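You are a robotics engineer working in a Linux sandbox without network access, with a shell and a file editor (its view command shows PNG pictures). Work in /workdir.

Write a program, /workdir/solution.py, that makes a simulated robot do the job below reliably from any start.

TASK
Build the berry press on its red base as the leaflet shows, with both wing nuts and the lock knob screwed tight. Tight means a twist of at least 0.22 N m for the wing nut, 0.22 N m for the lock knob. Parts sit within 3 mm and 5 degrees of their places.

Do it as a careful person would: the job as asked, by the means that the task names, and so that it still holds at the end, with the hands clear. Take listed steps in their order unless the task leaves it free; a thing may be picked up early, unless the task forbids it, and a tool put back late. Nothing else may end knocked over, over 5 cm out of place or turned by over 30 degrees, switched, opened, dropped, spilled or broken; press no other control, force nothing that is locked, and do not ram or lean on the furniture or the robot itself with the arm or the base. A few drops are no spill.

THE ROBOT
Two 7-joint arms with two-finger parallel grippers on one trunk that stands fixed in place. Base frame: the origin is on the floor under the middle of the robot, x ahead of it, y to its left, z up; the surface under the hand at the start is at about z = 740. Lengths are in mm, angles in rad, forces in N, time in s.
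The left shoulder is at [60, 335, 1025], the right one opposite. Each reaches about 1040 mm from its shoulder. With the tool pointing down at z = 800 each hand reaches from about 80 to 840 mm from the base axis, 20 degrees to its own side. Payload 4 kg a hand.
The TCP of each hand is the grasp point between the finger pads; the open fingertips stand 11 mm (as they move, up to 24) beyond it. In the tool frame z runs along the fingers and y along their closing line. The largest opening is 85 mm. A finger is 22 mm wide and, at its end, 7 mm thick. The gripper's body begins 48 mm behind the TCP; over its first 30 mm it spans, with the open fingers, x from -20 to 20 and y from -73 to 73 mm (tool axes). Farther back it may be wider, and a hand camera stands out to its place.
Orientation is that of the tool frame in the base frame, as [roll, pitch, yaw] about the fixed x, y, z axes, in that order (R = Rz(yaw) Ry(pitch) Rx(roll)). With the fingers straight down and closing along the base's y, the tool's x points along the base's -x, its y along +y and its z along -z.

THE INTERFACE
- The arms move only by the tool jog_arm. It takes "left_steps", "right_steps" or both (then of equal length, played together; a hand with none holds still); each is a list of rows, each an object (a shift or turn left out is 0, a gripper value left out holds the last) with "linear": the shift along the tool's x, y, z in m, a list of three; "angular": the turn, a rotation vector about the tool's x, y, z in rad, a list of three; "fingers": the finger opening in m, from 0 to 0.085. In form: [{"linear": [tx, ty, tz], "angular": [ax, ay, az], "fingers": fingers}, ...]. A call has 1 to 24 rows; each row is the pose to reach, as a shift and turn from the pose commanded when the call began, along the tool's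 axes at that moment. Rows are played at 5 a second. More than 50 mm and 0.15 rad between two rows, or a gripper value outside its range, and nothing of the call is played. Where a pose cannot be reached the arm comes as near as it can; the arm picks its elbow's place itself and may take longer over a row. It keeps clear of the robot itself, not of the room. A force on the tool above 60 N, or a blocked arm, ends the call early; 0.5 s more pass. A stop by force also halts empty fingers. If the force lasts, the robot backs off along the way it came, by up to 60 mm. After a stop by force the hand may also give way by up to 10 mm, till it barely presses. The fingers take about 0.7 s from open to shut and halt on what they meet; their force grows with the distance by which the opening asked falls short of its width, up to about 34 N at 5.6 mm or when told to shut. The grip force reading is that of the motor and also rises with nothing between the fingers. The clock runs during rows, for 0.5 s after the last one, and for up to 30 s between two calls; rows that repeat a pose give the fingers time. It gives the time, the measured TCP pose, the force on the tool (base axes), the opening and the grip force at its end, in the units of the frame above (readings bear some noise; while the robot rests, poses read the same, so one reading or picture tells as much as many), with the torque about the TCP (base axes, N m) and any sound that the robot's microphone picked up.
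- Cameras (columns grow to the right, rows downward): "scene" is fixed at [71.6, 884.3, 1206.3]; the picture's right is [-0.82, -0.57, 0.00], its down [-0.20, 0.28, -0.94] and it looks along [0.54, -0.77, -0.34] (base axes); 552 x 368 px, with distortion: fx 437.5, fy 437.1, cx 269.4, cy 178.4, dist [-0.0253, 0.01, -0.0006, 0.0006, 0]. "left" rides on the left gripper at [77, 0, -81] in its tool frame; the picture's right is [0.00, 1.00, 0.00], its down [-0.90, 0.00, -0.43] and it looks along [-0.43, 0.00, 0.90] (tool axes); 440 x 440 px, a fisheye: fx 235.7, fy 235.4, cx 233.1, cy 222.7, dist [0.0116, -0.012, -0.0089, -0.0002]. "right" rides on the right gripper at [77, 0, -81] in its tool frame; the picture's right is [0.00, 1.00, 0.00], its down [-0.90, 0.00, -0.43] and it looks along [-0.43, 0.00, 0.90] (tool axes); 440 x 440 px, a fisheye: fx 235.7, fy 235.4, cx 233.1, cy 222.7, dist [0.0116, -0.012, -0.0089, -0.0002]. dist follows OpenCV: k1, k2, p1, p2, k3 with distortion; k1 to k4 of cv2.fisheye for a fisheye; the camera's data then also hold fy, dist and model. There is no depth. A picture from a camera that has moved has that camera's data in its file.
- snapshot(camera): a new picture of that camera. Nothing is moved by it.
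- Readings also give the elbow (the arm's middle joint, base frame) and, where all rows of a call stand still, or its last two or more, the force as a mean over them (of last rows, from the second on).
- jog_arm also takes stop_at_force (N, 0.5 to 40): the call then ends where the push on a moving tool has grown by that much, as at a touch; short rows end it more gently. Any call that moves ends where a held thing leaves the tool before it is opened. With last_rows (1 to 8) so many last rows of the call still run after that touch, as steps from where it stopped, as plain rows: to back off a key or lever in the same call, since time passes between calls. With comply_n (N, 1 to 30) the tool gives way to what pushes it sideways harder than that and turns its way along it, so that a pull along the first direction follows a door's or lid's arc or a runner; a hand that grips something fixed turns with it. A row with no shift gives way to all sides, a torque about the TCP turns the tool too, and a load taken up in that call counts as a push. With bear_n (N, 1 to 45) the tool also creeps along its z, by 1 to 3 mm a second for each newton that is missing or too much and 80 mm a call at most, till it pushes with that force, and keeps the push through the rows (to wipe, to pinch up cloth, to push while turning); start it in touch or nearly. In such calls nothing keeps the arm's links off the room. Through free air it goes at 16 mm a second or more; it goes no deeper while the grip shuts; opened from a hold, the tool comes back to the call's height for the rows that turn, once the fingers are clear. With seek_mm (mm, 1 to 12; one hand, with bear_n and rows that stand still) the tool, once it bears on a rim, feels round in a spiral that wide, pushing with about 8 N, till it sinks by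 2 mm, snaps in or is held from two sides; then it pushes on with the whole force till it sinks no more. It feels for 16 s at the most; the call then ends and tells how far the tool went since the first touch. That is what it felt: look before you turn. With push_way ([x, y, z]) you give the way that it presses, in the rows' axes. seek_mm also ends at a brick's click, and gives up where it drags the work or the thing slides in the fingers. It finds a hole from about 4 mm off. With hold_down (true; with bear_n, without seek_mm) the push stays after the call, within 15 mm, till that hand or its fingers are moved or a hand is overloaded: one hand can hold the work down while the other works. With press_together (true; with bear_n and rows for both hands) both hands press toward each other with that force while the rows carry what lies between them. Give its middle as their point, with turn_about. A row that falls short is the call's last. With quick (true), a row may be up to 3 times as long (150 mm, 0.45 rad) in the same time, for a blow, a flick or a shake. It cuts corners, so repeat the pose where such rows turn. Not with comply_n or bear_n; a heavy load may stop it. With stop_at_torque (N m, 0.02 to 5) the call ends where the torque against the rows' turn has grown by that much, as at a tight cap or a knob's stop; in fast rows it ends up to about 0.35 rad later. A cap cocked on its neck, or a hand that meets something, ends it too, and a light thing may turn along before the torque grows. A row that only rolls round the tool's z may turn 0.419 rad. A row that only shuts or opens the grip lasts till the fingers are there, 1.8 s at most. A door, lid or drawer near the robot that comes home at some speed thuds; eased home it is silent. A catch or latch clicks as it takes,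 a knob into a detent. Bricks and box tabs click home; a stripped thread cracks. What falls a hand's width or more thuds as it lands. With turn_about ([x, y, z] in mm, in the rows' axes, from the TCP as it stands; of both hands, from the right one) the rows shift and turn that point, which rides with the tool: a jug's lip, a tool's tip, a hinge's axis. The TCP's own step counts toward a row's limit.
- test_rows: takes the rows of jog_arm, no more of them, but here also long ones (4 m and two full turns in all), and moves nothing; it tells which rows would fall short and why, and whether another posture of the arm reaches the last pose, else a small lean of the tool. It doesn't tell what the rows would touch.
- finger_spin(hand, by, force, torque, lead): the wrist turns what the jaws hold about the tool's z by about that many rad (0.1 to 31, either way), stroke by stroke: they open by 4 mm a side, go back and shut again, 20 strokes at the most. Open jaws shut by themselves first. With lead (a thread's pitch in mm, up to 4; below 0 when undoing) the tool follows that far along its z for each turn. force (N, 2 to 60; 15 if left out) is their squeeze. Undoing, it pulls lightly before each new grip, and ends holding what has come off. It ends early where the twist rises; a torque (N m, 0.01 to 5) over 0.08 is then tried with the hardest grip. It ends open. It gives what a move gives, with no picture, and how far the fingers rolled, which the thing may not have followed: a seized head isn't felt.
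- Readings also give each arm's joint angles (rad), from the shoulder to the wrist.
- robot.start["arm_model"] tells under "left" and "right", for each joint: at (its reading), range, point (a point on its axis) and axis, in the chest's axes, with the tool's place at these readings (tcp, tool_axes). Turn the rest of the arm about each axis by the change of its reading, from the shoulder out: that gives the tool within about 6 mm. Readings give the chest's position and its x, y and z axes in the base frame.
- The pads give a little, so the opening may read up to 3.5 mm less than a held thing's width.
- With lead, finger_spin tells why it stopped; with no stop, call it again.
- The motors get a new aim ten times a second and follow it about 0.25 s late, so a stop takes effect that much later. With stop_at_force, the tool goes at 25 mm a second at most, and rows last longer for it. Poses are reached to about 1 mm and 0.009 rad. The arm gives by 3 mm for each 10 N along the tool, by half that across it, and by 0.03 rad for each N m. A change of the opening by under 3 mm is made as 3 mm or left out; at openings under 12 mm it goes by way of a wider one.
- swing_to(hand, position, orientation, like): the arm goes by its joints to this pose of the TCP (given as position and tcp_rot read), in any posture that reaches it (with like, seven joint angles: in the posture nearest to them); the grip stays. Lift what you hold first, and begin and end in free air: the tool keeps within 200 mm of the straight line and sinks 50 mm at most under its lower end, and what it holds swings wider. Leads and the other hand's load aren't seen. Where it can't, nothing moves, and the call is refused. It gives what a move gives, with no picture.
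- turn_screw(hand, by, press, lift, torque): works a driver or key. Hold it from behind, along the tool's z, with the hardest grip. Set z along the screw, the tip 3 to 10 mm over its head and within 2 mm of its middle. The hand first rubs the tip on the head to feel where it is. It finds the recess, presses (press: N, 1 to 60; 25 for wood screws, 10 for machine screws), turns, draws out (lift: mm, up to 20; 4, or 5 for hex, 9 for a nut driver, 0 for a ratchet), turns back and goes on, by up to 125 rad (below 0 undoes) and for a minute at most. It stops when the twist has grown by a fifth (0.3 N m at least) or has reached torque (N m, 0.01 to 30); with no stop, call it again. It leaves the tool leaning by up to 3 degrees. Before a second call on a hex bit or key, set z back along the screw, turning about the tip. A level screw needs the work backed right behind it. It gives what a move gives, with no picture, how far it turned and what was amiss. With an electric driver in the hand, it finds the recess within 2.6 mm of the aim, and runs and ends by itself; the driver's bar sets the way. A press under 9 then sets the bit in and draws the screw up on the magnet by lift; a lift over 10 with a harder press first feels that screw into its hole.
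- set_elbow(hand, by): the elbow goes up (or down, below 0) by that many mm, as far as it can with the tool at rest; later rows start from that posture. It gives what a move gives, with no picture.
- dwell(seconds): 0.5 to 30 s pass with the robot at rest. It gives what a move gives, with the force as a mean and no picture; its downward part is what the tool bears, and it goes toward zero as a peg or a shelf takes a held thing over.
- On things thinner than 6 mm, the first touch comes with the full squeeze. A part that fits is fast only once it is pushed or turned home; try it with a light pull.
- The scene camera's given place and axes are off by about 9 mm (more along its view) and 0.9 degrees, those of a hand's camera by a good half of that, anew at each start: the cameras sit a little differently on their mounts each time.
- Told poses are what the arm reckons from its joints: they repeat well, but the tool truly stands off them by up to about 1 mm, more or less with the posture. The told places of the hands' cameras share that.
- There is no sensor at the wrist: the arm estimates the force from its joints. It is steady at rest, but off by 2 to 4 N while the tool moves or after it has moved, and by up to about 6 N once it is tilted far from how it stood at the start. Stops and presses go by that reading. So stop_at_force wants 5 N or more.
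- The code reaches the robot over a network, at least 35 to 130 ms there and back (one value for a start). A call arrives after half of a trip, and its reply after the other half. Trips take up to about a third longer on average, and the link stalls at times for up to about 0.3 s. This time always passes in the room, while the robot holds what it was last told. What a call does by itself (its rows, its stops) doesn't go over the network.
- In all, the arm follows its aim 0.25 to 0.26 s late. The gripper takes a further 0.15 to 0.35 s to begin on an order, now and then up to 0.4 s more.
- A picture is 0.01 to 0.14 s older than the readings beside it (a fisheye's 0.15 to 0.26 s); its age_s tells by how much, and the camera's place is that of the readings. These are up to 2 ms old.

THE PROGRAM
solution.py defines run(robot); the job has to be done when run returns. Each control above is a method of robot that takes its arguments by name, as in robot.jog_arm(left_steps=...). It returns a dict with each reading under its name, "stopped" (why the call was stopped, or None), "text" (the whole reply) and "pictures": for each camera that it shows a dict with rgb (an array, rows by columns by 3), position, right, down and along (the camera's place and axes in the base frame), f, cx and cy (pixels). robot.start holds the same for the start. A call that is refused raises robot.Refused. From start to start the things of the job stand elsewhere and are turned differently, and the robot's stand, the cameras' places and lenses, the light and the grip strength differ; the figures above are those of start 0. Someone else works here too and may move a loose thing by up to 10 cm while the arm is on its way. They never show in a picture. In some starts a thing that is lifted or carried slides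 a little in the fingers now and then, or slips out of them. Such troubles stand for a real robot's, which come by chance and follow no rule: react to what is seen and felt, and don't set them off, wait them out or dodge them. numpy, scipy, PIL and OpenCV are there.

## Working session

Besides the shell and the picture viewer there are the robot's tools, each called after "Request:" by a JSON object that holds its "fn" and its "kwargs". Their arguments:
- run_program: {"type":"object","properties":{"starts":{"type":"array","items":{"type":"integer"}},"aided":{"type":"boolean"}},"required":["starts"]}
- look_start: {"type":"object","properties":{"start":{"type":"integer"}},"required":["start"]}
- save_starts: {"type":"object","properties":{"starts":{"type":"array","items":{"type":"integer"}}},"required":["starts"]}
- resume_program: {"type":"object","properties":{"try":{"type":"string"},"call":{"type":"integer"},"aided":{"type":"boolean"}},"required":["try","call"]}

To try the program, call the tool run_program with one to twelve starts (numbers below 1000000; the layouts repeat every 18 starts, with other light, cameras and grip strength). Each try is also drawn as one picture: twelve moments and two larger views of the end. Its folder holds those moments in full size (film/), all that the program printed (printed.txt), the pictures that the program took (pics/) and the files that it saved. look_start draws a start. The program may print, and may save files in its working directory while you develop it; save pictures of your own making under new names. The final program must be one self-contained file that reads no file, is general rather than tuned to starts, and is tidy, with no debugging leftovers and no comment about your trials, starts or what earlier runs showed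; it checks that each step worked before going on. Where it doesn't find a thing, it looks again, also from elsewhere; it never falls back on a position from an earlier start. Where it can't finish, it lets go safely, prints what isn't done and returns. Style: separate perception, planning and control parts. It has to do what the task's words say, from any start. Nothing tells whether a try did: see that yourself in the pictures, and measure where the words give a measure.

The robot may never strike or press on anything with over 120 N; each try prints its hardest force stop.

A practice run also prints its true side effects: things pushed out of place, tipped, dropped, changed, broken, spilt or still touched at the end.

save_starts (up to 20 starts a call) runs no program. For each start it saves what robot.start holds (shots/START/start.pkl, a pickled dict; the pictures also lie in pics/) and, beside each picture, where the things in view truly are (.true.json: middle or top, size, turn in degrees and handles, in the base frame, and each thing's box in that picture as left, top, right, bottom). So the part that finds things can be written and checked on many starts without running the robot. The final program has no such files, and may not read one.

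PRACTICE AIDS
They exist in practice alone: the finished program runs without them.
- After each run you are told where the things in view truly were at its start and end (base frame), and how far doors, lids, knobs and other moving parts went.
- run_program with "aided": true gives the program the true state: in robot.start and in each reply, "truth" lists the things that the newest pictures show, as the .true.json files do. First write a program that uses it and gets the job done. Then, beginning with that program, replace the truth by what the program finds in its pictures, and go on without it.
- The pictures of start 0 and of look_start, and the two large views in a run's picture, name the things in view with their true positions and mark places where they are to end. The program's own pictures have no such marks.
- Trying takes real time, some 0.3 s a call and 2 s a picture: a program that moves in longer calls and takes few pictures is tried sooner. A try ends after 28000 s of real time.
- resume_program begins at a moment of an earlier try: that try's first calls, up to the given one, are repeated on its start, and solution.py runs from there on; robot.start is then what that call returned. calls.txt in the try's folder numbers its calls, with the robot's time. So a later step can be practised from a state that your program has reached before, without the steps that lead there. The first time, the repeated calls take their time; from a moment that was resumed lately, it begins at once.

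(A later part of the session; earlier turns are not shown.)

View /workdir/view/g0.png

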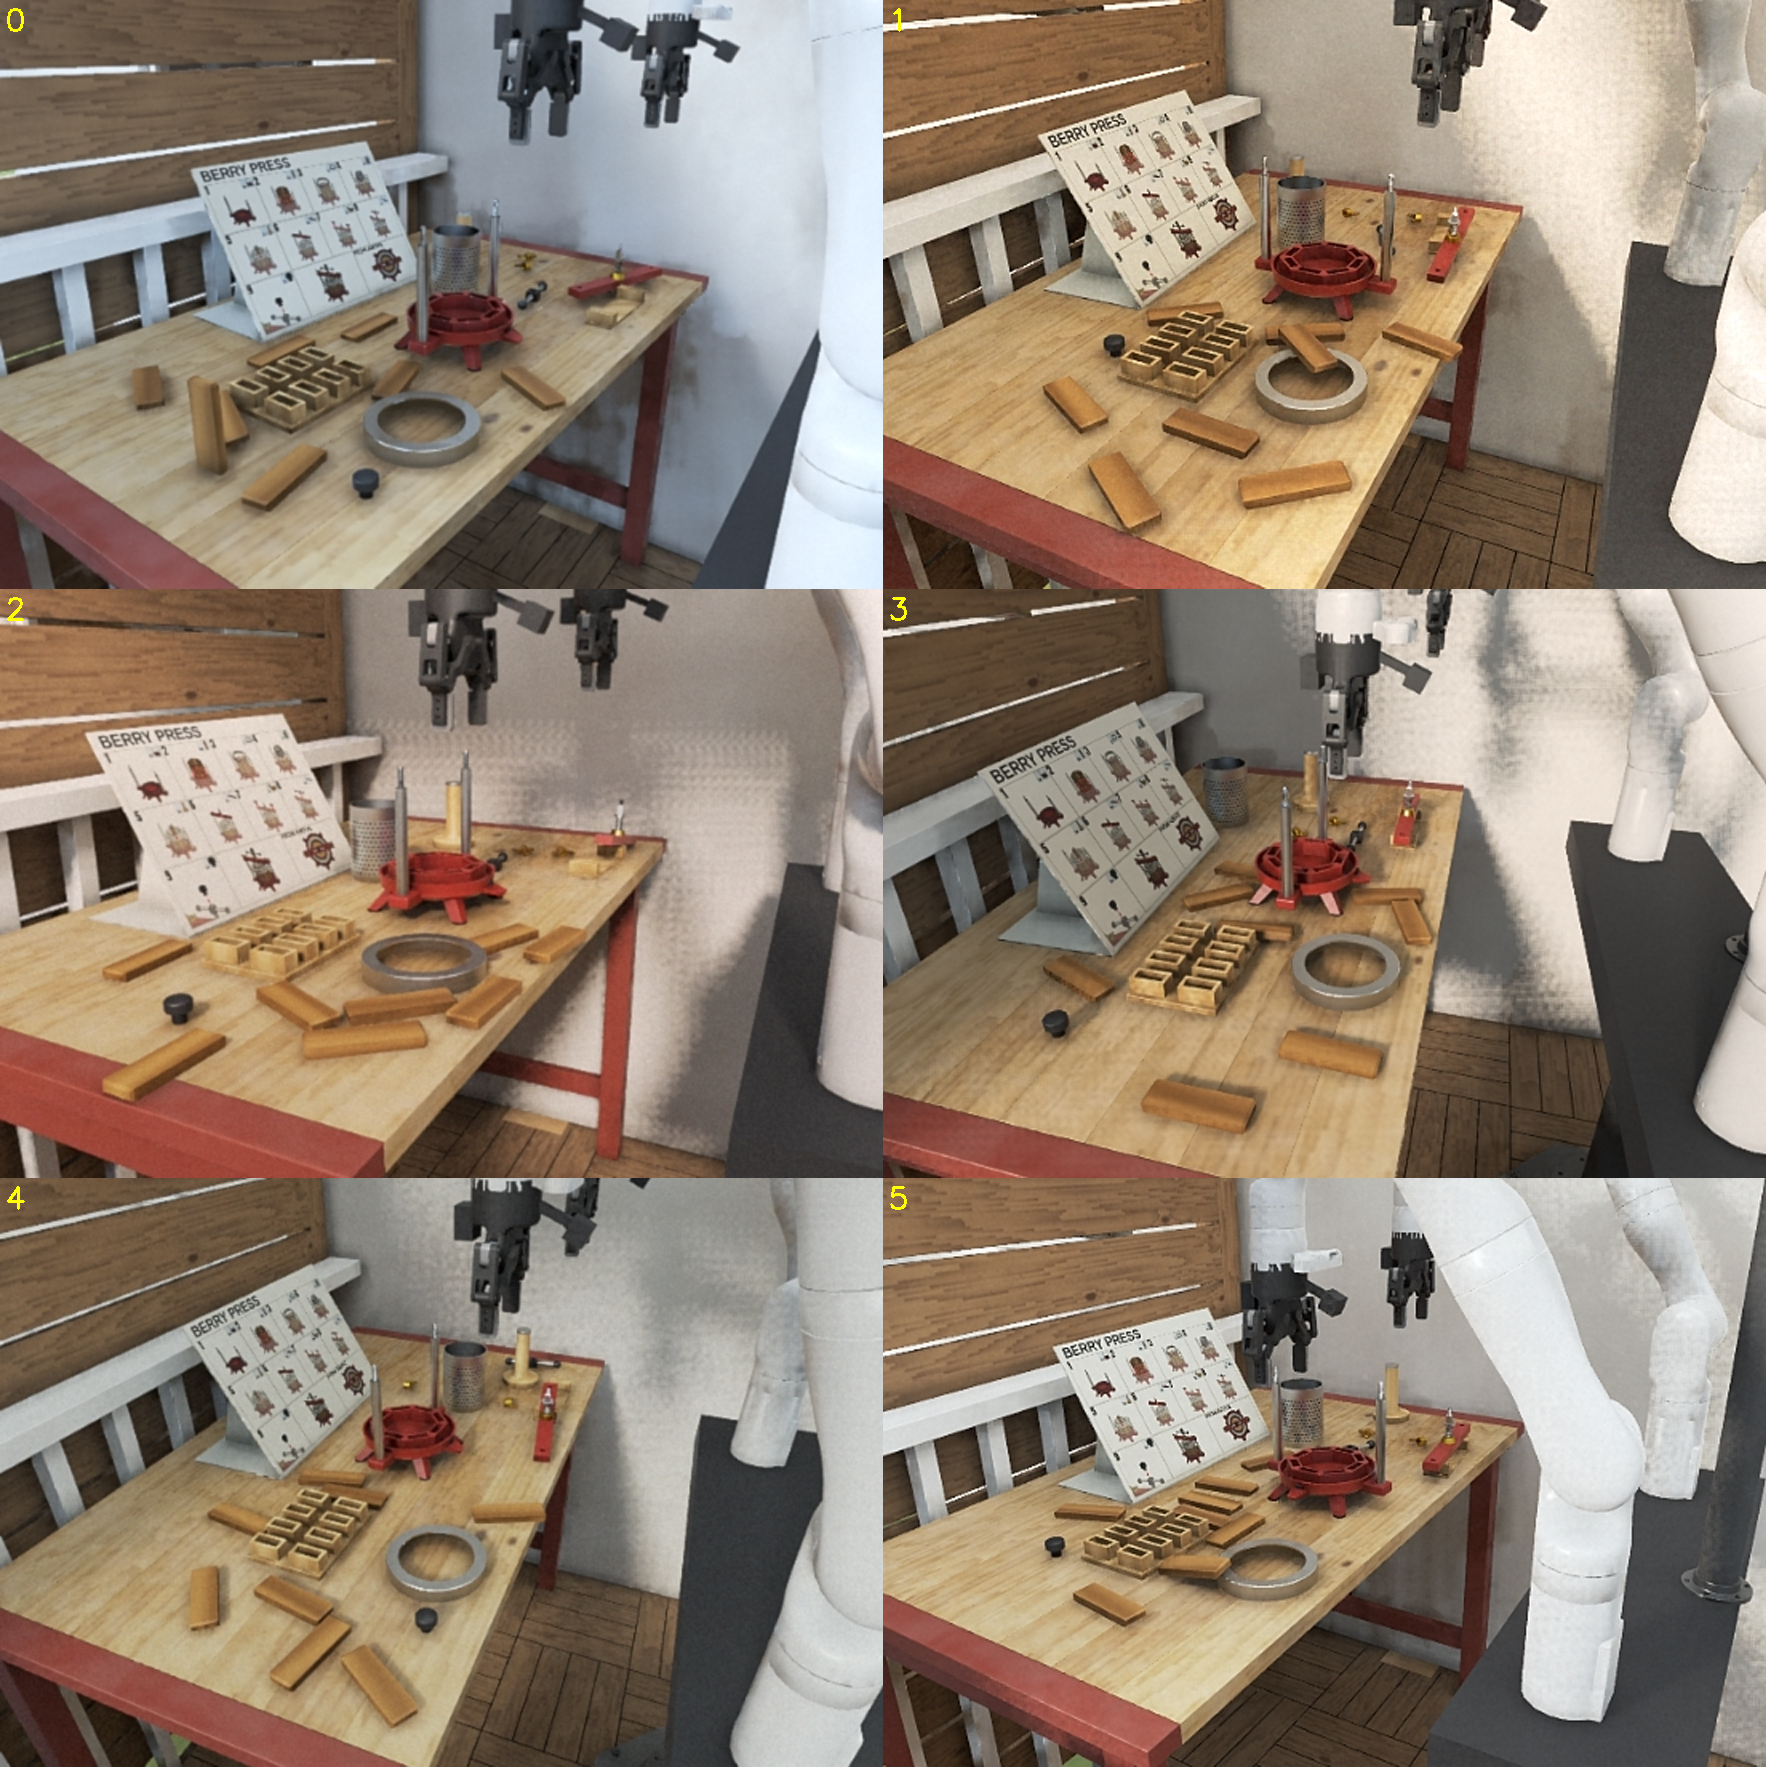

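View /workdir/view/g1.png

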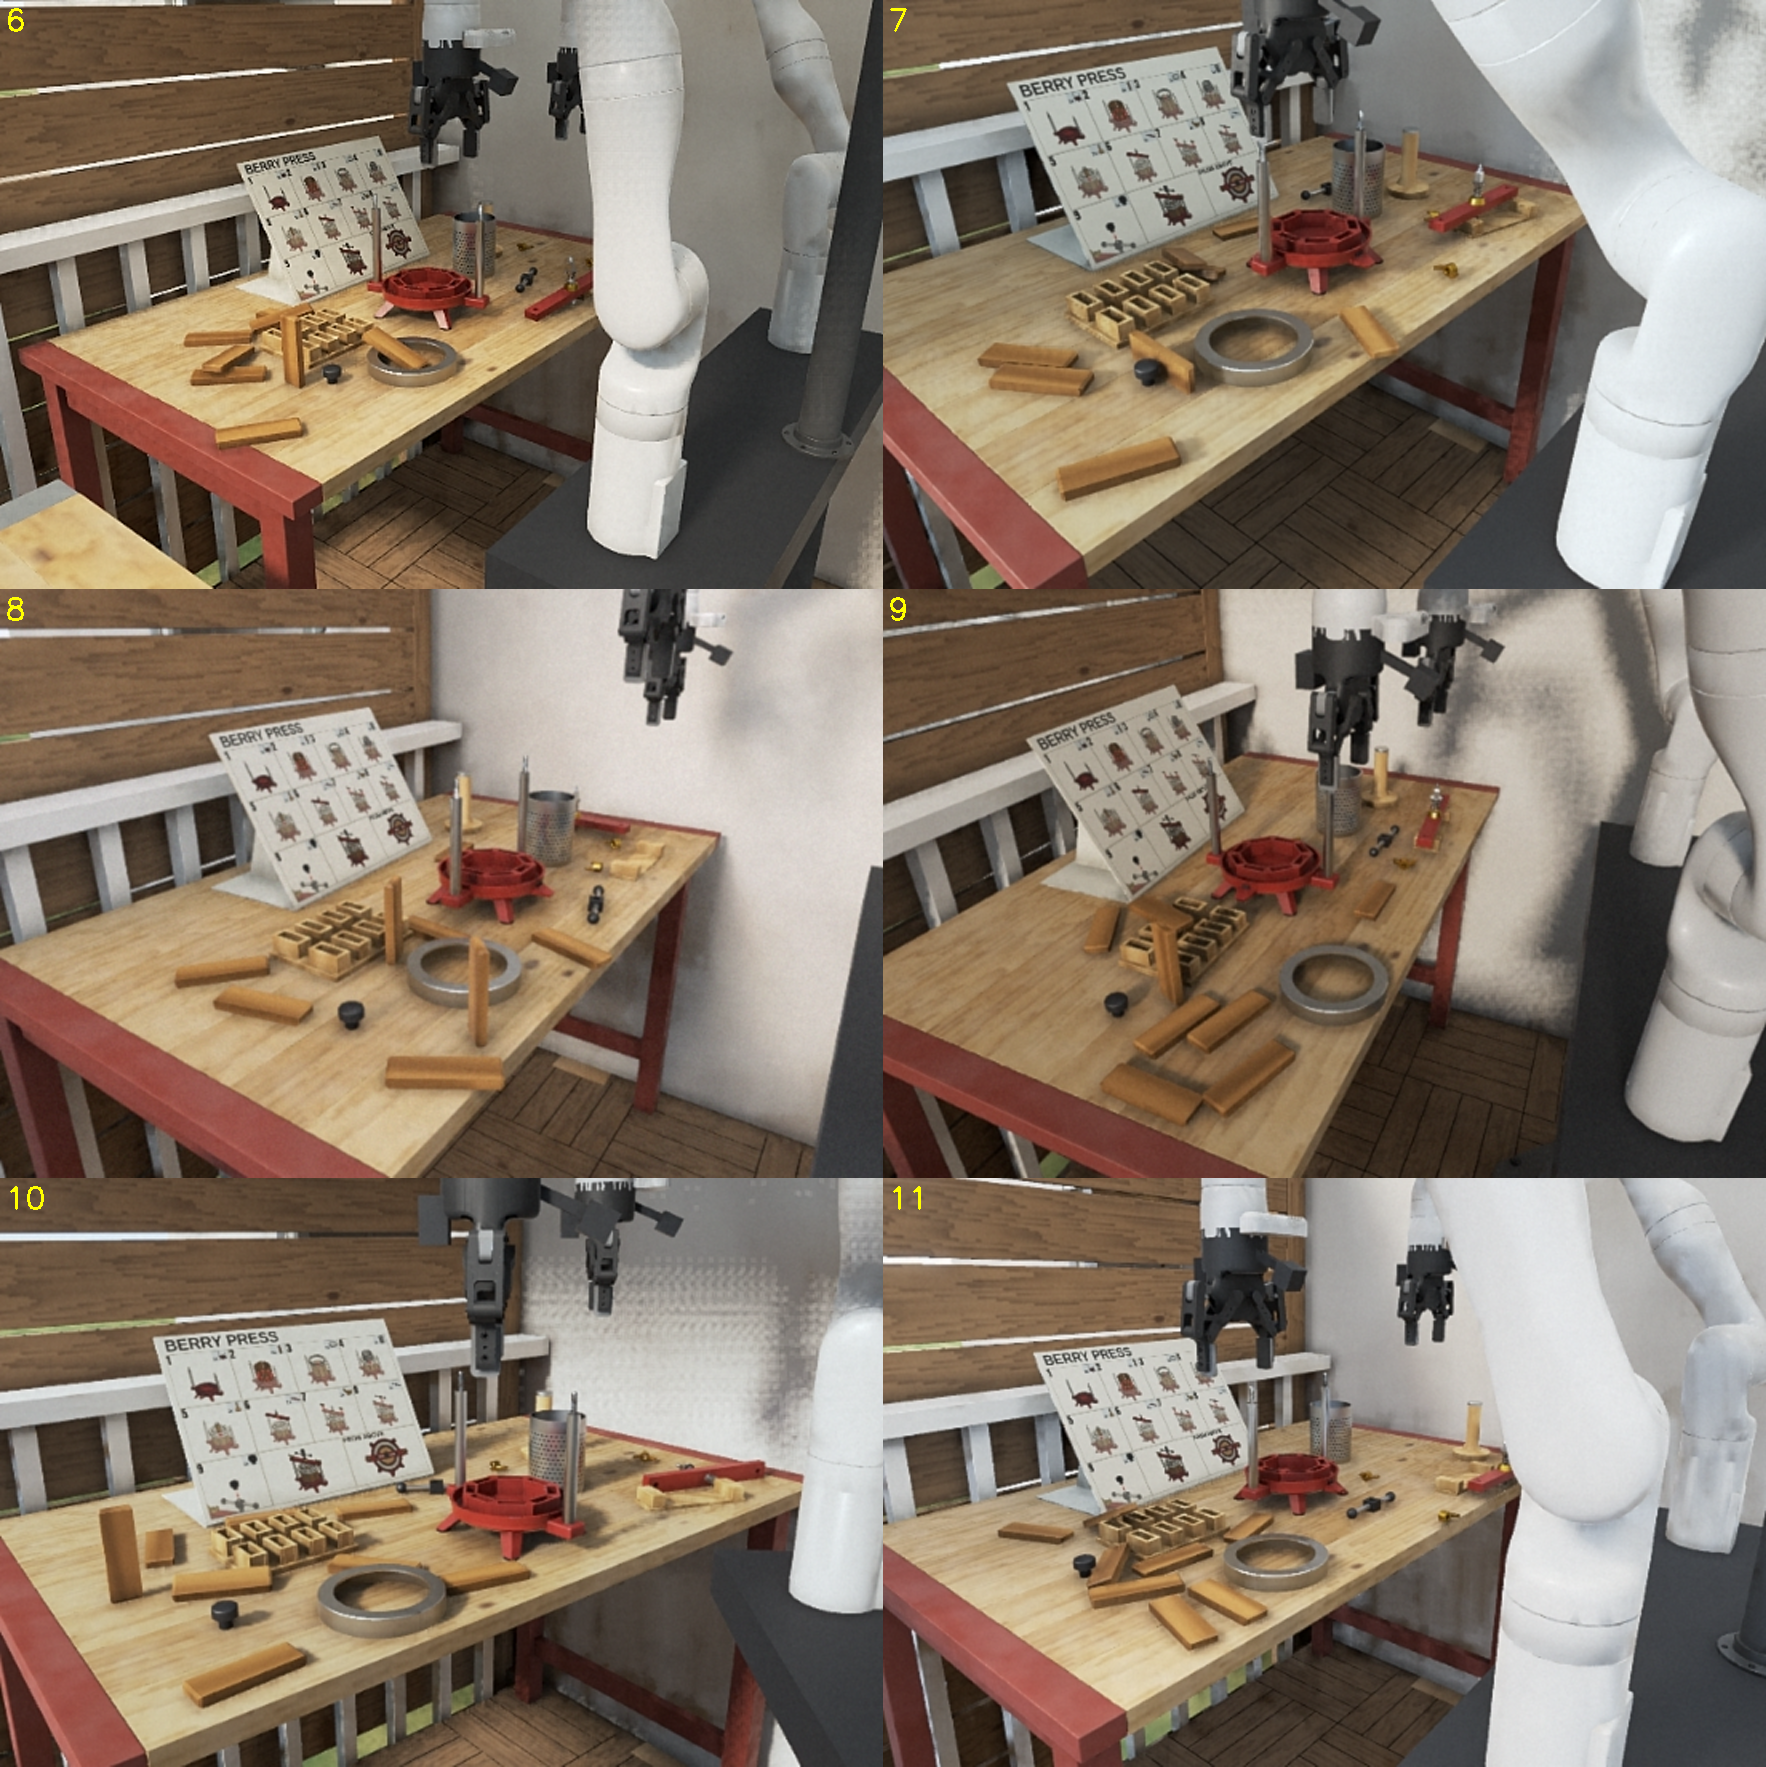

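View /workdir/view/g2.png

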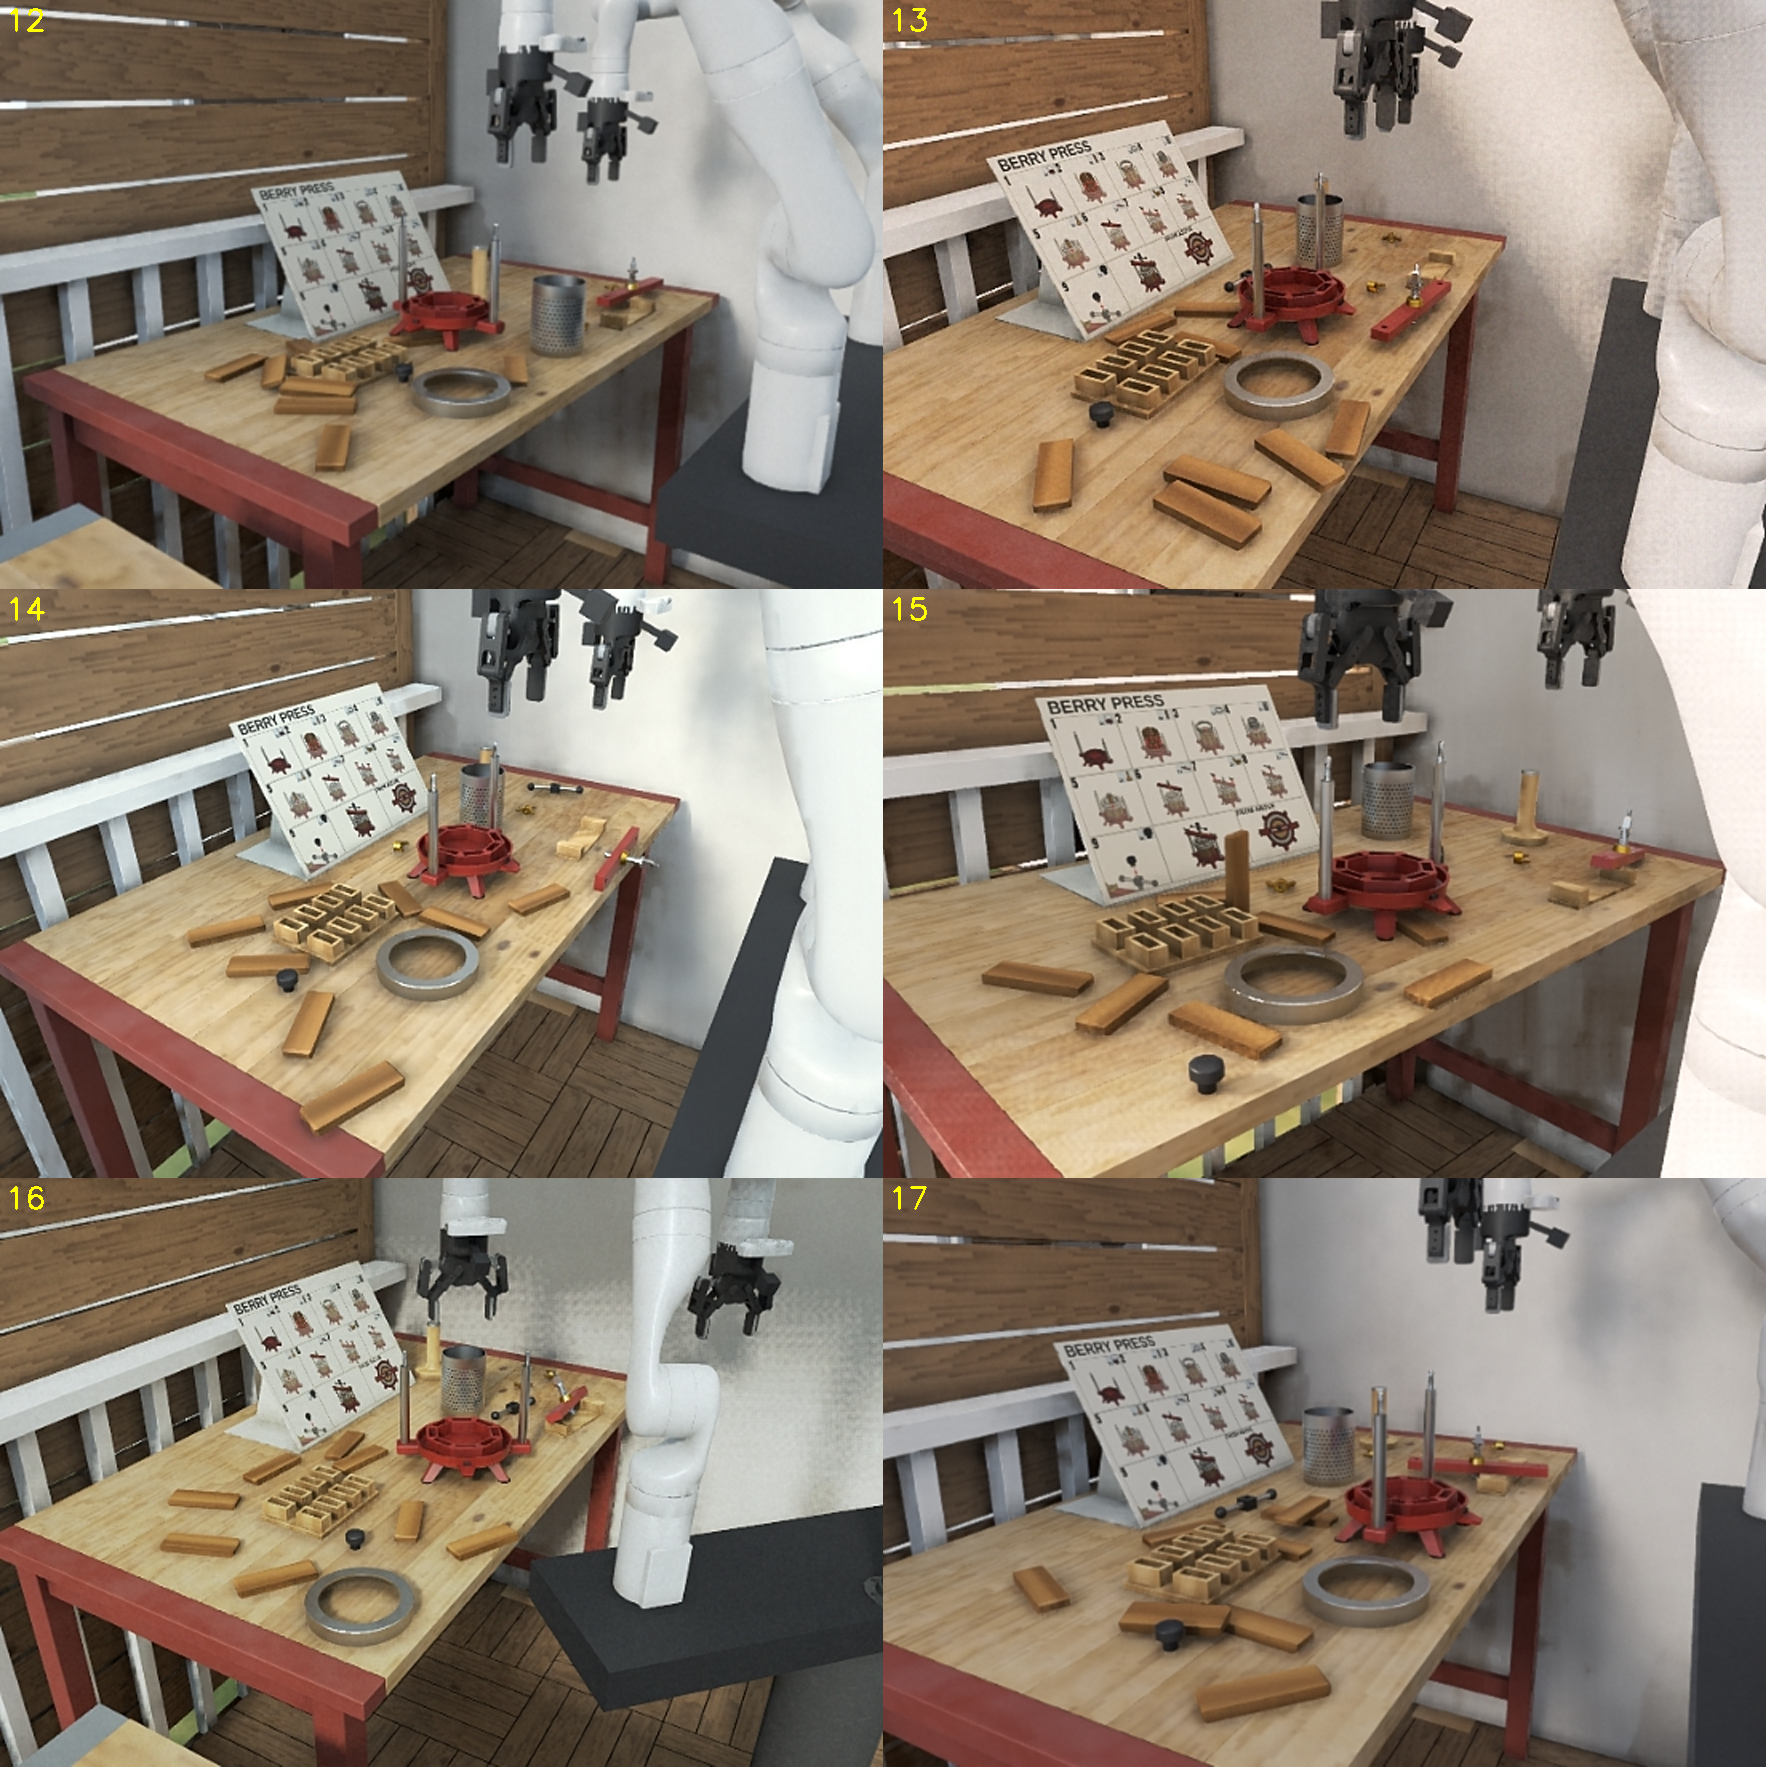

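```bash
mkdir -p /workdir/dev; cd /workdir; cat > dev/base.py <<'E'
import numpy as np, cv2, time, pickle, json
from scipy.spatial.transform import Rotation as Rot
def unit(v):
    v=np.asarray(v,float); return v/np.linalg.norm(v)
def frame(z,x):
    z=unit(z); x=np.asarray(x,float); x=unit(x-z*(x@z)); return np.column_stack([x,np.cross(z,x),z])
def down(yaw=0):
    return Rot.from_euler('z',yaw).as_matrix()@np.diag([-1.,1,-1])
CAM_P=np.array([77.,0,-81]); CAM_A=unit([-0.43,0,0.9028])
class Arm:
    def __init__(s,robot,side):
        s.robot=robot; s.side=side; s.read(robot.start); s.p=s.mp.copy(); s.R=s.mR.copy()
    def read(s,r):
        s.last=r
        s.mp=np.array(r[s.side+'_position'],float); s.mR=Rot.from_euler('xyz',r[s.side+'_tcp_rot']).as_matrix()
    def rows(s,poses,f=None):
        out=[]
        for p,R in poses:
            row={'linear':list(map(float,s.R.T@(p-s.p)/1000)),'angular':list(map(float,Rot.from_matrix(s.R.T@R).as_rotvec()))}
            if f is not None: row['fingers']=f/1000
            out.append(row)
        return out
    def go(s,p,R=None,f=None,step=45,ang=0.14,**kw):
        p=np.array(p,float); R=s.R if R is None else R
        rv=Rot.from_matrix(s.R.T@R).as_rotvec()
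        n=int(max(1,np.ceil(np.linalg.norm(p-s.p)/step),np.ceil(np.linalg.norm(rv)/ang)))
        poses=[(s.p+(p-s.p)*k/n,s.R@Rot.from_rotvec(rv*k/n).as_matrix()) for k in range(1,n+1)]
        for i in range(0,n,24):
            ch=poses[i:i+24]
            r=s.robot.jog_arm(**{s.side+'_steps':s.rows(ch,f)},**kw)
            s.read(r); s.p,s.R=ch[-1]
            if r['stopped']:
                print('stopped',r['stopped']); s.p=s.mp.copy(); s.R=s.mR.copy(); break
        return r
    def swing(s,p,R,**kw):
        r=s.robot.swing_to(hand=s.side,position=list(map(float,p)),orientation=list(map(float,Rot.from_matrix(R).as_euler('xyz'))),**kw)
        s.read(r); s.p=np.array(p,float); s.R=R; return r
    def campose(s,cam,target,up):
        a=unit(np.array(target,float)-cam); u=np.array(up,float); d=-unit(u-a*(u@a)); r=np.cross(d,a)
        Ct=np.column_stack([[0,1,0],np.cross(CAM_A,[0,1,0]),CAM_A])
        R=np.column_stack([r,d,a])@Ct.T
        return np.array(cam,float)-R@CAM_P,R
E
cat dev/base.py > solution.py; cat >> solution.py <<'E'
def run(robot):
    L=Arm(robot,'left'); Rr=Arm(robot,'right')
    t=time.time()
    print([k for k in dir(robot) if not k.startswith('_')])
    r=Rr.go([400,-350,1100]); print(time.time()-t, list(r.keys()), list(r['pictures'])); print(r['text'])
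    # leaflet about (900,80,900)
    for cam,tg in (([640,90,1110],[900,90,900]),([720,170,1060],[900,170,920]),([720,20,1060],[900,20,920])):
        p,R=L.campose(np.array(cam,float),tg,[0,0,-1])
        print(p,R)
        r=L.go(p,R); print(time.time()-t, r['text'])
        r=robot.snapshot(camera='left'); print(time.time()-t, r['text'], r.keys())
    r=robot.snapshot(camera='scene')
    print(robot.test_rows(left_steps=[{'linear':[0,0,0.1]},{'linear':[0,0,1.0]}]))
E
```

```text
(no output)
```

Request:
{"fn": "run_program", "kwargs": {"starts": [0], "aided": true}}

```text
start 0: the program ran to its end; ended at 10 s after 9 calls; force stops 0; side effects: none; picture: runs/002_start0/film.png
truly, at the start (base frame, mm): berry press base middle [619.0, 12.0, 849.0], turned -88.0 degrees; oak stave middle [621.0, 186.0, 746.0], turned 109.0 degrees; oak stave middle [579.0, 440.0, 746.0], turned 46.0 degrees; oak stave middle [458.0, 90.0, 746.0], turned -40.0 degrees; oak stave middle [780.0, 59.0, 746.0], turned 141.0 degrees; oak stave middle [660.0, 478.0, 797.0], turned -85.0 degrees; oak stave middle [728.0, 406.0, 751.0], turned -90.0 degrees; oak stave middle [823.0, 217.0, 746.0], turned 47.0 degrees; oak stave middle [888.0, 409.0, 746.0], turned -43.0 degrees; basket hoop middle [514.0, 274.0, 751.0], turned -76.0 degrees; sieve sleeve middle [767.0, -182.0, 802.0], turned 173.0 degrees; wooden plunger middle [833.0, -309.0, 804.0], turned -80.0 degrees; press crossbar middle [516.0, -371.0, 789.0], turned 71.0 degrees; press handle middle [628.0, -238.0, 749.0], turned -82.0 degrees; wing nut middle [725.0, -383.0, 749.0], turned 160.0 degrees; wing nut middle [755.0, -456.0, 749.0], turned 52.0 degrees
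truly, at the end (base frame, mm): berry press base middle [619.0, 12.0, 849.0], turned -88.0 degrees; oak stave middle [621.0, 186.0, 746.0], turned 109.0 degrees; oak stave middle [579.0, 440.0, 746.0], turned 46.0 degrees; oak stave middle [458.0, 90.0, 746.0], turned -40.0 degrees; oak stave middle [780.0, 59.0, 746.0], turned 141.0 degrees; oak stave middle [660.0, 478.0, 797.0], turned -85.0 degrees; oak stave middle [728.0, 406.0, 751.0], turned -90.0 degrees; oak stave middle [823.0, 217.0, 746.0], turned 47.0 degrees; oak stave middle [888.0, 409.0, 746.0], turned -43.0 degrees; basket hoop middle [514.0, 274.0, 751.0], turned -76.0 degrees; sieve sleeve middle [767.0, -182.0, 802.0], turned 173.0 degrees; wooden plunger middle [833.0, -309.0, 804.0], turned -80.0 degrees; press crossbar middle [516.0, -371.0, 789.0], turned 71.0 degrees; press handle middle [628.0, -238.0, 749.0], turned -82.0 degrees; wing nut middle [725.0, -383.0, 749.0], turned 160.0 degrees; wing nut middle [755.0, -456.0, 749.0], turned 52.0 degrees
 the last pose from here)', 'left hand would fall short': 'row 1, 2 (row 1: joint 4 at its end (1 is at the shoulder); short by 50.0 mm and 0.0 rad; no clear posture reaches the last pose from here)', 'truth': [{'name': 'berry press base', 'centre': [619.0, 12.0, 849.0], 'size': [244.0, 197.0, 218.0], 'yaw': -88.0, 'tilt': 0, 'foot_top_z': [740.0, 958.0]}, {'name': 'oak stave', 'centre': [621.0, 186.0, 746.0], 'size': [12.0, 36.0, 115.0], 'yaw': 109.0, 'tilt': 90, 'foot_top_z': [740.0, 752.0]}, {'name': 'oak stave', 'centre': [579.0, 440.0, 746.0], 'size': [12.0, 36.0, 115.0], 'yaw': 46.0, 'tilt': 90, 'foot_top_z': [740.0, 752.0]}, {'name': 'oak stave', 'centre': [458.0, 90.0, 746.0], 'size': [12.0, 36.0, 115.0], 'yaw': -40.0, 'tilt': 90, 'foot_top_z':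 [740.0, 752.0]}, {'name': 'oak stave', 'centre': [780.0, 59.0, 746.0], 'size': [12.0, 36.0, 115.0], 'yaw': 141.0, 'tilt': 90, 'foot_top_z': [740.0, 752.0]}, {'name': 'oak stave', 'centre': [660.0, 478.0, 797.0], 'size': [12.0, 36.0, 115.0], 'yaw': -85.0, 'tilt': 0, 'foot_top_z': [740.0, 855.0]}, {'name': 'oak stave', 'centre': [728.0, 406.0, 751.0], 'size': [12.0, 36.0, 115.0], 'yaw': -90.0, 'tilt': 87, 'foot_top_z': [740.0, 763.0]}, {'name': 'oak stave', 'centre': [823.0, 217.0, 746.0], 'size': [12.0, 36.0, 115.0], 'yaw': 47.0, 'tilt': 90, 'foot_top_z': [740.0, 752.0]}, {'name': 'oak stave', 'centre': [888.0, 409.0, 746.0], 'size': [12.0, 36.0, 115.0], 'yaw': -43.0, 'tilt': 90, 'foot_top_z': [740.0, 752.0]}, {'name': 'basket hoop', 'centre': [514.0, 274.0, 751.0], 'size': [145.0, 145.0, 23.0], 'yaw': -76.0, 'tilt': 0, 'foot_top_z': [740.0, 763.0]}, {'name': 'sieve sleeve', 'centre': [767.0, -182.0, 802.0], 'size': [93.0, 93.0, 125.0], 'yaw': 173.0, 'tilt': 0, 'foot_top_z': [740.0, 865.0]}, {'name': 'wooden plunger', 'centre': [833.0, -309.0, 804.0], 'size': [84.0, 84.0, 128.0], 'yaw': -80.0, 'tilt': 0, 'foot_top_z': [740.0, 868.0]}, {'name': 'press crossbar', 'centre': [516.0, -371.0, 789.0], 'size': [242.0, 30.0, 99.0], 'yaw': 71.0, 'tilt': 0, 'foot_top_z': [740.0, 839.0]}, {'name': 'press handle', 'centre': [628.0, -238.0, 749.0], 'size': [135.0, 23.0, 19.0], 'yaw': -82.0, 'tilt': 0, 'foot_top_z': [740.0, 759.0]}, {'name': 'wing nut', 'centre': [725.0, -383.0, 749.0], 'size': [44.0, 19.0, 25.0], 'yaw': 160.0, 'tilt': 90, 'foot_top_z': [740.0, 759.0]}, {'name': 'wing nut', 'centre': [755.0, -456.0, 749.0], 'size': [44.0, 19.0, 25.0], 'yaw': 52.0, 'tilt': 90, 'foot_top_z': [740.0, 759.0]}], 'pictures': {}}
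```

```bash
cd /workdir/runs/002_start0; ls -la . pics film; cat calls.txt; cut -c1-900 printed.txt
```

```text
.:
total 1140
drwxr-xr-x 4 agent agent    4096 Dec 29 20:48 .
drwxr-xr-x 3 agent agent    4096 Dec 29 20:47 ..
-rw-r--r-- 1 agent agent     150 Jan  1  1970 calls.txt
drwxr-xr-x 2 agent agent    4096 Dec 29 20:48 film
-rw-r--r-- 1 agent agent 1134471 Jan  1  1970 film.png
drwxr-xr-x 2 agent agent    4096 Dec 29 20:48 pics
-rw-r--r-- 1 agent agent    7183 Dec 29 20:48 printed.txt
-rw-r--r-- 1 agent agent    2874 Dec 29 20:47 solution.py

film:
total 3464
drwxr-xr-x 2 agent agent   4096 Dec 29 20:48 .
drwxr-xr-x 4 agent agent   4096 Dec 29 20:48 ..
-rw-r--r-- 1 agent agent 294485 Jan  1  1970 00_0s.png
-rw-r--r-- 1 agent agent 294485 Jan  1  1970 01_0s.png
-rw-r--r-- 1 agent agent 282518 Jan  1  1970 02_6s.png
-rw-r--r-- 1 agent agent 282518 Jan  1  1970 03_6s.png
-rw-r--r-- 1 agent agent 282518 Jan  1  1970 04_6s.png
-rw-r--r-- 1 agent agent 282518 Jan  1  1970 05_6s.png
-rw-r--r-- 1 agent agent 302617 Jan  1  1970 06_10s.png
-rw-r--r-- 1 agent agent 302617 Jan  1  1970 07_10s.png
-rw-r--r-- 1 agent agent 302617 Jan  1  1970 08_10s.png
-rw-r--r-- 1 agent agent 302617 Jan  1  1970 09_10s.png
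-rw-r--r-- 1 agent agent 302895 Jan  1  1970 10_10s.png
-rw-r--r-- 1 agent agent 302895 Jan  1  1970 11_10s.png

pics:
total 2164
drwxr-xr-x 2 agent agent   4096 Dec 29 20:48 .
drwxr-xr-x 4 agent agent   4096 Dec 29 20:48 ..
-rw-r--r-- 1 agent agent    266 Jan  1  1970 000_left.json
-rw-r--r-- 1 agent agent 331167 Jan  1  1970 000_left.png
-rw-r--r-- 1 agent agent    270 Jan  1  1970 000_right.json
-rw-r--r-- 1 agent agent 284636 Jan  1  1970 000_right.png
-rw-r--r-- 1 agent agent    273 Jan  1  1970 000_scene.json
-rw-r--r-- 1 agent agent 283228 Jan  1  1970 000_scene.png
-rw-r--r-- 1 agent agent    269 Jan  1  1970 003_left.json
-rw-r--r-- 1 agent agent 331301 Jan  1  1970 003_left.png
-rw-r--r-- 1 agent agent    269 Jan  1  1970 006_left.json
-rw-r--r-- 1 agent agent 325859 Jan  1  1970 006_left.png
-rw-r--r-- 1 agent agent    271 Jan  1  1970 008_left.json
-rw-r--r-- 1 agent agent 327450 Jan  1  1970 008_left.png
-rw-r--r-- 1 agent agent    273 Jan  1  1970 009_scene.json
-rw-r--r-- 1 agent agent 286171 Jan  1  1970 009_scene.png
1 1.4 s jog_arm
2 4.3 s jog_arm
3 4.4 s snapshot
4 6.3 s jog_arm
5 6.4 s snapshot
6 9.5 s jog_arm
7 9.6 s snapshot
8 9.7 s snapshot
9 9.8 s test_rows
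['Refused', 'start']
1.3575100898742676 ['stopped', 'text', 'time_s', 'left_position', 'left_tcp_rot', 'left_contact_force', 'left_moment', 'left_gripper_width', 'left_grasp_force', 'left_joint angles', 'left_elbow', 'right_position', 'right_tcp_rot', 'right_contact_force', 'right_moment', 'right_gripper_width', 'right_grasp_force', 'right_joint angles', 'right_elbow', "right joints allow a turn about the tool's z of", 'chest position', 'chest axes', 'truth', 'pictures'] []
time_s: 1.4
left_position: [420.5, 186.6, 1111.6]
left_tcp_rot: [-3.141, -0.002, -3.14]
left_contact_force: [0.8, 0.0, 0.8]
left_moment: [0.0, 0.03, 0.05]
left_gripper_width: 85.3
left_grasp_force: 0.0
left_joint angles: [0.01, 0.208, -0.464, 1.436, 0.093, 1.52, 2.669]
left_elbow: [143.9, 334.8, 1436.9]
right_position: [399.8, -350.4, 1100.4]
right_tcp_rot: [3.135, 0.002, 3.14]
right_contact_force: [0.0, 1.0, -0.1]
right_moment: [0.01, 0.03, -0.01]
right_gripper_width: 85.3
right_grasp_force: 0.1
right_joint angles: [-1.044, 0.194, -1.162, 1.59, 0.171, 1.473, 3.011]
right_elbow: [90.0, -399.9, 1438.8]
right joints allow a turn about the tool's z of: [6.109, -0.873]
chest position: [-0.1, 0.1, 1024.9]
chest axes: [[1.0, 0.0, 0.0], [0.0, 1.0, 0.0], [0.0, 0.0, 1.0]]
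[ 744.44295504   90.         1070.2297958 ] [[-0.90180097  0.          0.43215161]
 [ 0.          1.          0.        ]
 [-0.43215161  0.         -0.90180097]]
3.950418472290039 time_s: 4.3
left_position: [744.4, 89.9, 1071.1]
left_tcp_rot: [3.14, 0.443, -3.14]
left_contact_force: [-1.8, -0.2, -0.2]
left_moment: [0.15, -0.38, -0.04]
left_gripper_width: 85.3
left_grasp_force: 0.0
left_joint angles: [0.288, 0.78, -0.354, 0.745, 0.48, 1.265, 2.585]
left_elbow: [344.0, 252.1, 1326.0]
right_position: [400.3, -349.6, 1100.2]
right_tcp_rot: [3.138, 0.0, 3.138]
right_contact_force: [0.1, 0.2, -0.2]
right_moment: [0.16, 0.03, -0.03]
right_gripper_width: 85.3
right_grasp_force: 0.1
right_joint angles: [-1.035, 0.195, -1.161, 1.59, 0.176, 1.475, 3.002]
right_elbow: [91.0, -400.1, 1438.9]
left joints allow a turn about the tool's z of: [0.524, -6.109]
chest position: [-0.1, 0.1, 1024.9]
chest axes: [[1.0, 0.0, 0.0], [0.0, 1.0, 0.0], [0.0, 0.0, 1.0]]
4.925097227096558 taken dict_keys(['stopped', 'text', 'taken', 'truth', 'pictures'])
[ 825.15589469  170.         1022.15508209] [[-0.89371035  0.          0.44864442]
 [ 0.          1.          0.        ]
 [-0.44864442  0.         -0.89371035]]
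6.798624515533447 time_s: 6.3
left_position: [825.3, 168.7, 1021.9]
left_tcp_rot: [-3.14, 0.466, -3.14]
left_contact_force: [-1.1, 0.9, 1.1]
left_moment: [0.01, -0.12, 0.0]
left_gripper_width: 85.3
left_grasp_force: 0.0
left_joint angles: [0.152, 0.937, -0.368, 0.597, 0.464, 1.203, 2.758]
left_elbow: [394.8, 284.1, 1276.0]
right_position: [400.3, -349.7, 1100.2]
right_tcp_rot: [3.138, 0.0, 3.138]
right_contact_force: [0.3, 0.3, -0.1]
right_moment: [0.06, 0.07, -0.05]
right_gripper_width: 85.3
right_grasp_force: 0.1
right_joint angles: [-1.035, 0.195, -1.161, 1.59, 0.176, 1.475, 3.002]
right_elbow: [91.0, -400.1, 1438.9]
left joints allow a turn about the tool's z of: [0.349, -6.109]
chest position: [-0.1, 0.1, 1024.9]
chest axes: [[1.0, 0.0, 0.0], [0.0, 1.0, 0.0], [0.0, 0.0, 1.0]]
7.827314376831055 taken dict_keys(['stopped', 'text', 'taken', 'truth', 'pictures'])
[ 825.15589469   20.         1022.15508209] [[-0.89371035  0.          0.44864442]
 [ 0.          1.          0.        ]
 [-0.44864442  0.         -0.89371035]]
10.873918533325195 time_s: 9.5
left_position: [822.7, 48.8, 1020.7]
left_tcp_rot: [-3.14, 0.471, -3.141]
left_contact_force: [-0.9, 0.0, 1.0]
left_moment: [0.04, -0.08, 0.02]
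left_gripper_width: 85.3
left_grasp_force: 0.0
left_joint angles: [0.419, 1.182, -0.243, 0.033, 0.429, 1.494, 2.74]
left_elbow: [417.0, 177.0, 1186.0]
left hand out of reach, approached as far as the arm can: row 4 (row 4: joint 4 at its end (1 is at the shoulder); short by 29.0 mm and 0.0 rad)
right_position: [400.2, -349.8, 1100.2]
right_tcp_rot: [3.138, 0.0, 3.138]
right_contact_force: [0.0, 0.1, -0.2]
right_moment: [0.1, 0.08, -0.06]
right_gripper_width: 85.3
right_grasp_force: 0.1
right_joint angles: [-1.035, 0.195, -1.161, 1.59, 0.176, 1.475, 3.004]
right_elbow: [91.0, -400.1, 1438.9]
left joints allow a turn about the tool's z of: [0.175, -5.76]
chest position: [-0.1, 0.1, 1024.9]
chest axes: [[1.0, 0.0, 0.0], [0.0, 1.0, 0.0], [0.0, 0.0, 1.0]]
11.60166072845459 taken dict_keys(['stopped', 'text', 'taken', 'truth', 'pictures'])
{'stopped': None, 'text': 'left hand would fall short: row 1, 2 (row 1: joint 4 at its end (1 is at the shoulder); short by 50.0 mm and 0.0 rad; no clear posture reaches the last pose from here)', 'left hand would fall short': 'row 1, 2 (row 1: joint 4 at its end (1 is at the shoulder); short by 50.0 mm and 0.0 rad; no clear posture reaches the last pose from here)', 'truth': [{'name': 'berry press base', 'centre': [619.0, 12.0, 849.0], 'size': [244.0, 197.0, 218.0], 'yaw': -88.0, 'tilt': 0, 'foot_top_z': [740.0, 958.0]}, {'name': 'oak stave', 'centre': [621.0, 186.0, 746.0], 'size': [12.0, 36.0, 115.0], 'yaw': 109.0, 'tilt': 90, 'foot_top_z': [740.0, 752.0]}, {'name': 'oak stave', 'centre': [579.0, 440.0, 746.0], 'size': [12.0, 36.0, 115.0], 'yaw': 46.0, 'tilt': 90, 'foot_top_z': [740.0, 752.0]}, {'name': 'oak stave', 'centre': [458.0, 90.0, 746.0], 'size': [12.0, 36.0, 115.0], 'yaw': -
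```

View /workdir/runs/002_start0/film.png

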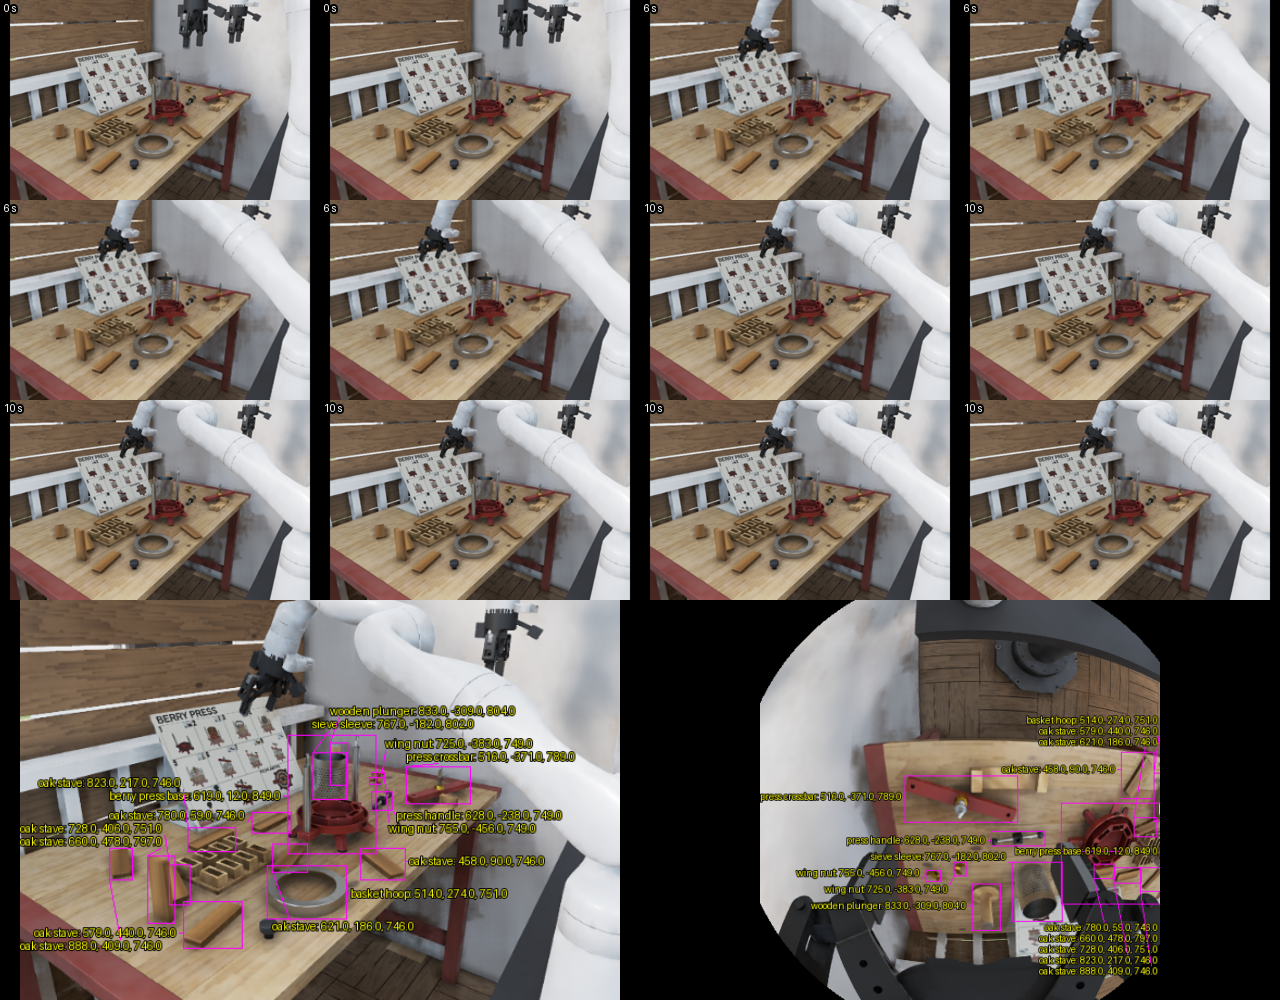

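```bash
cd /workdir; python3 -c "
import cv2,numpy as np
ims=[cv2.rotate(cv2.imread(f'runs/002_start0/pics/00{i}_left.png'),cv2.ROTATE_180) for i in (6,8)]
cv2.imwrite('view/a.png',cv2.resize(np.hstack(ims),None,fx=2.25,fy=2.25,interpolation=cv2.INTER_CUBIC))
"
```

```text
(no output)
```

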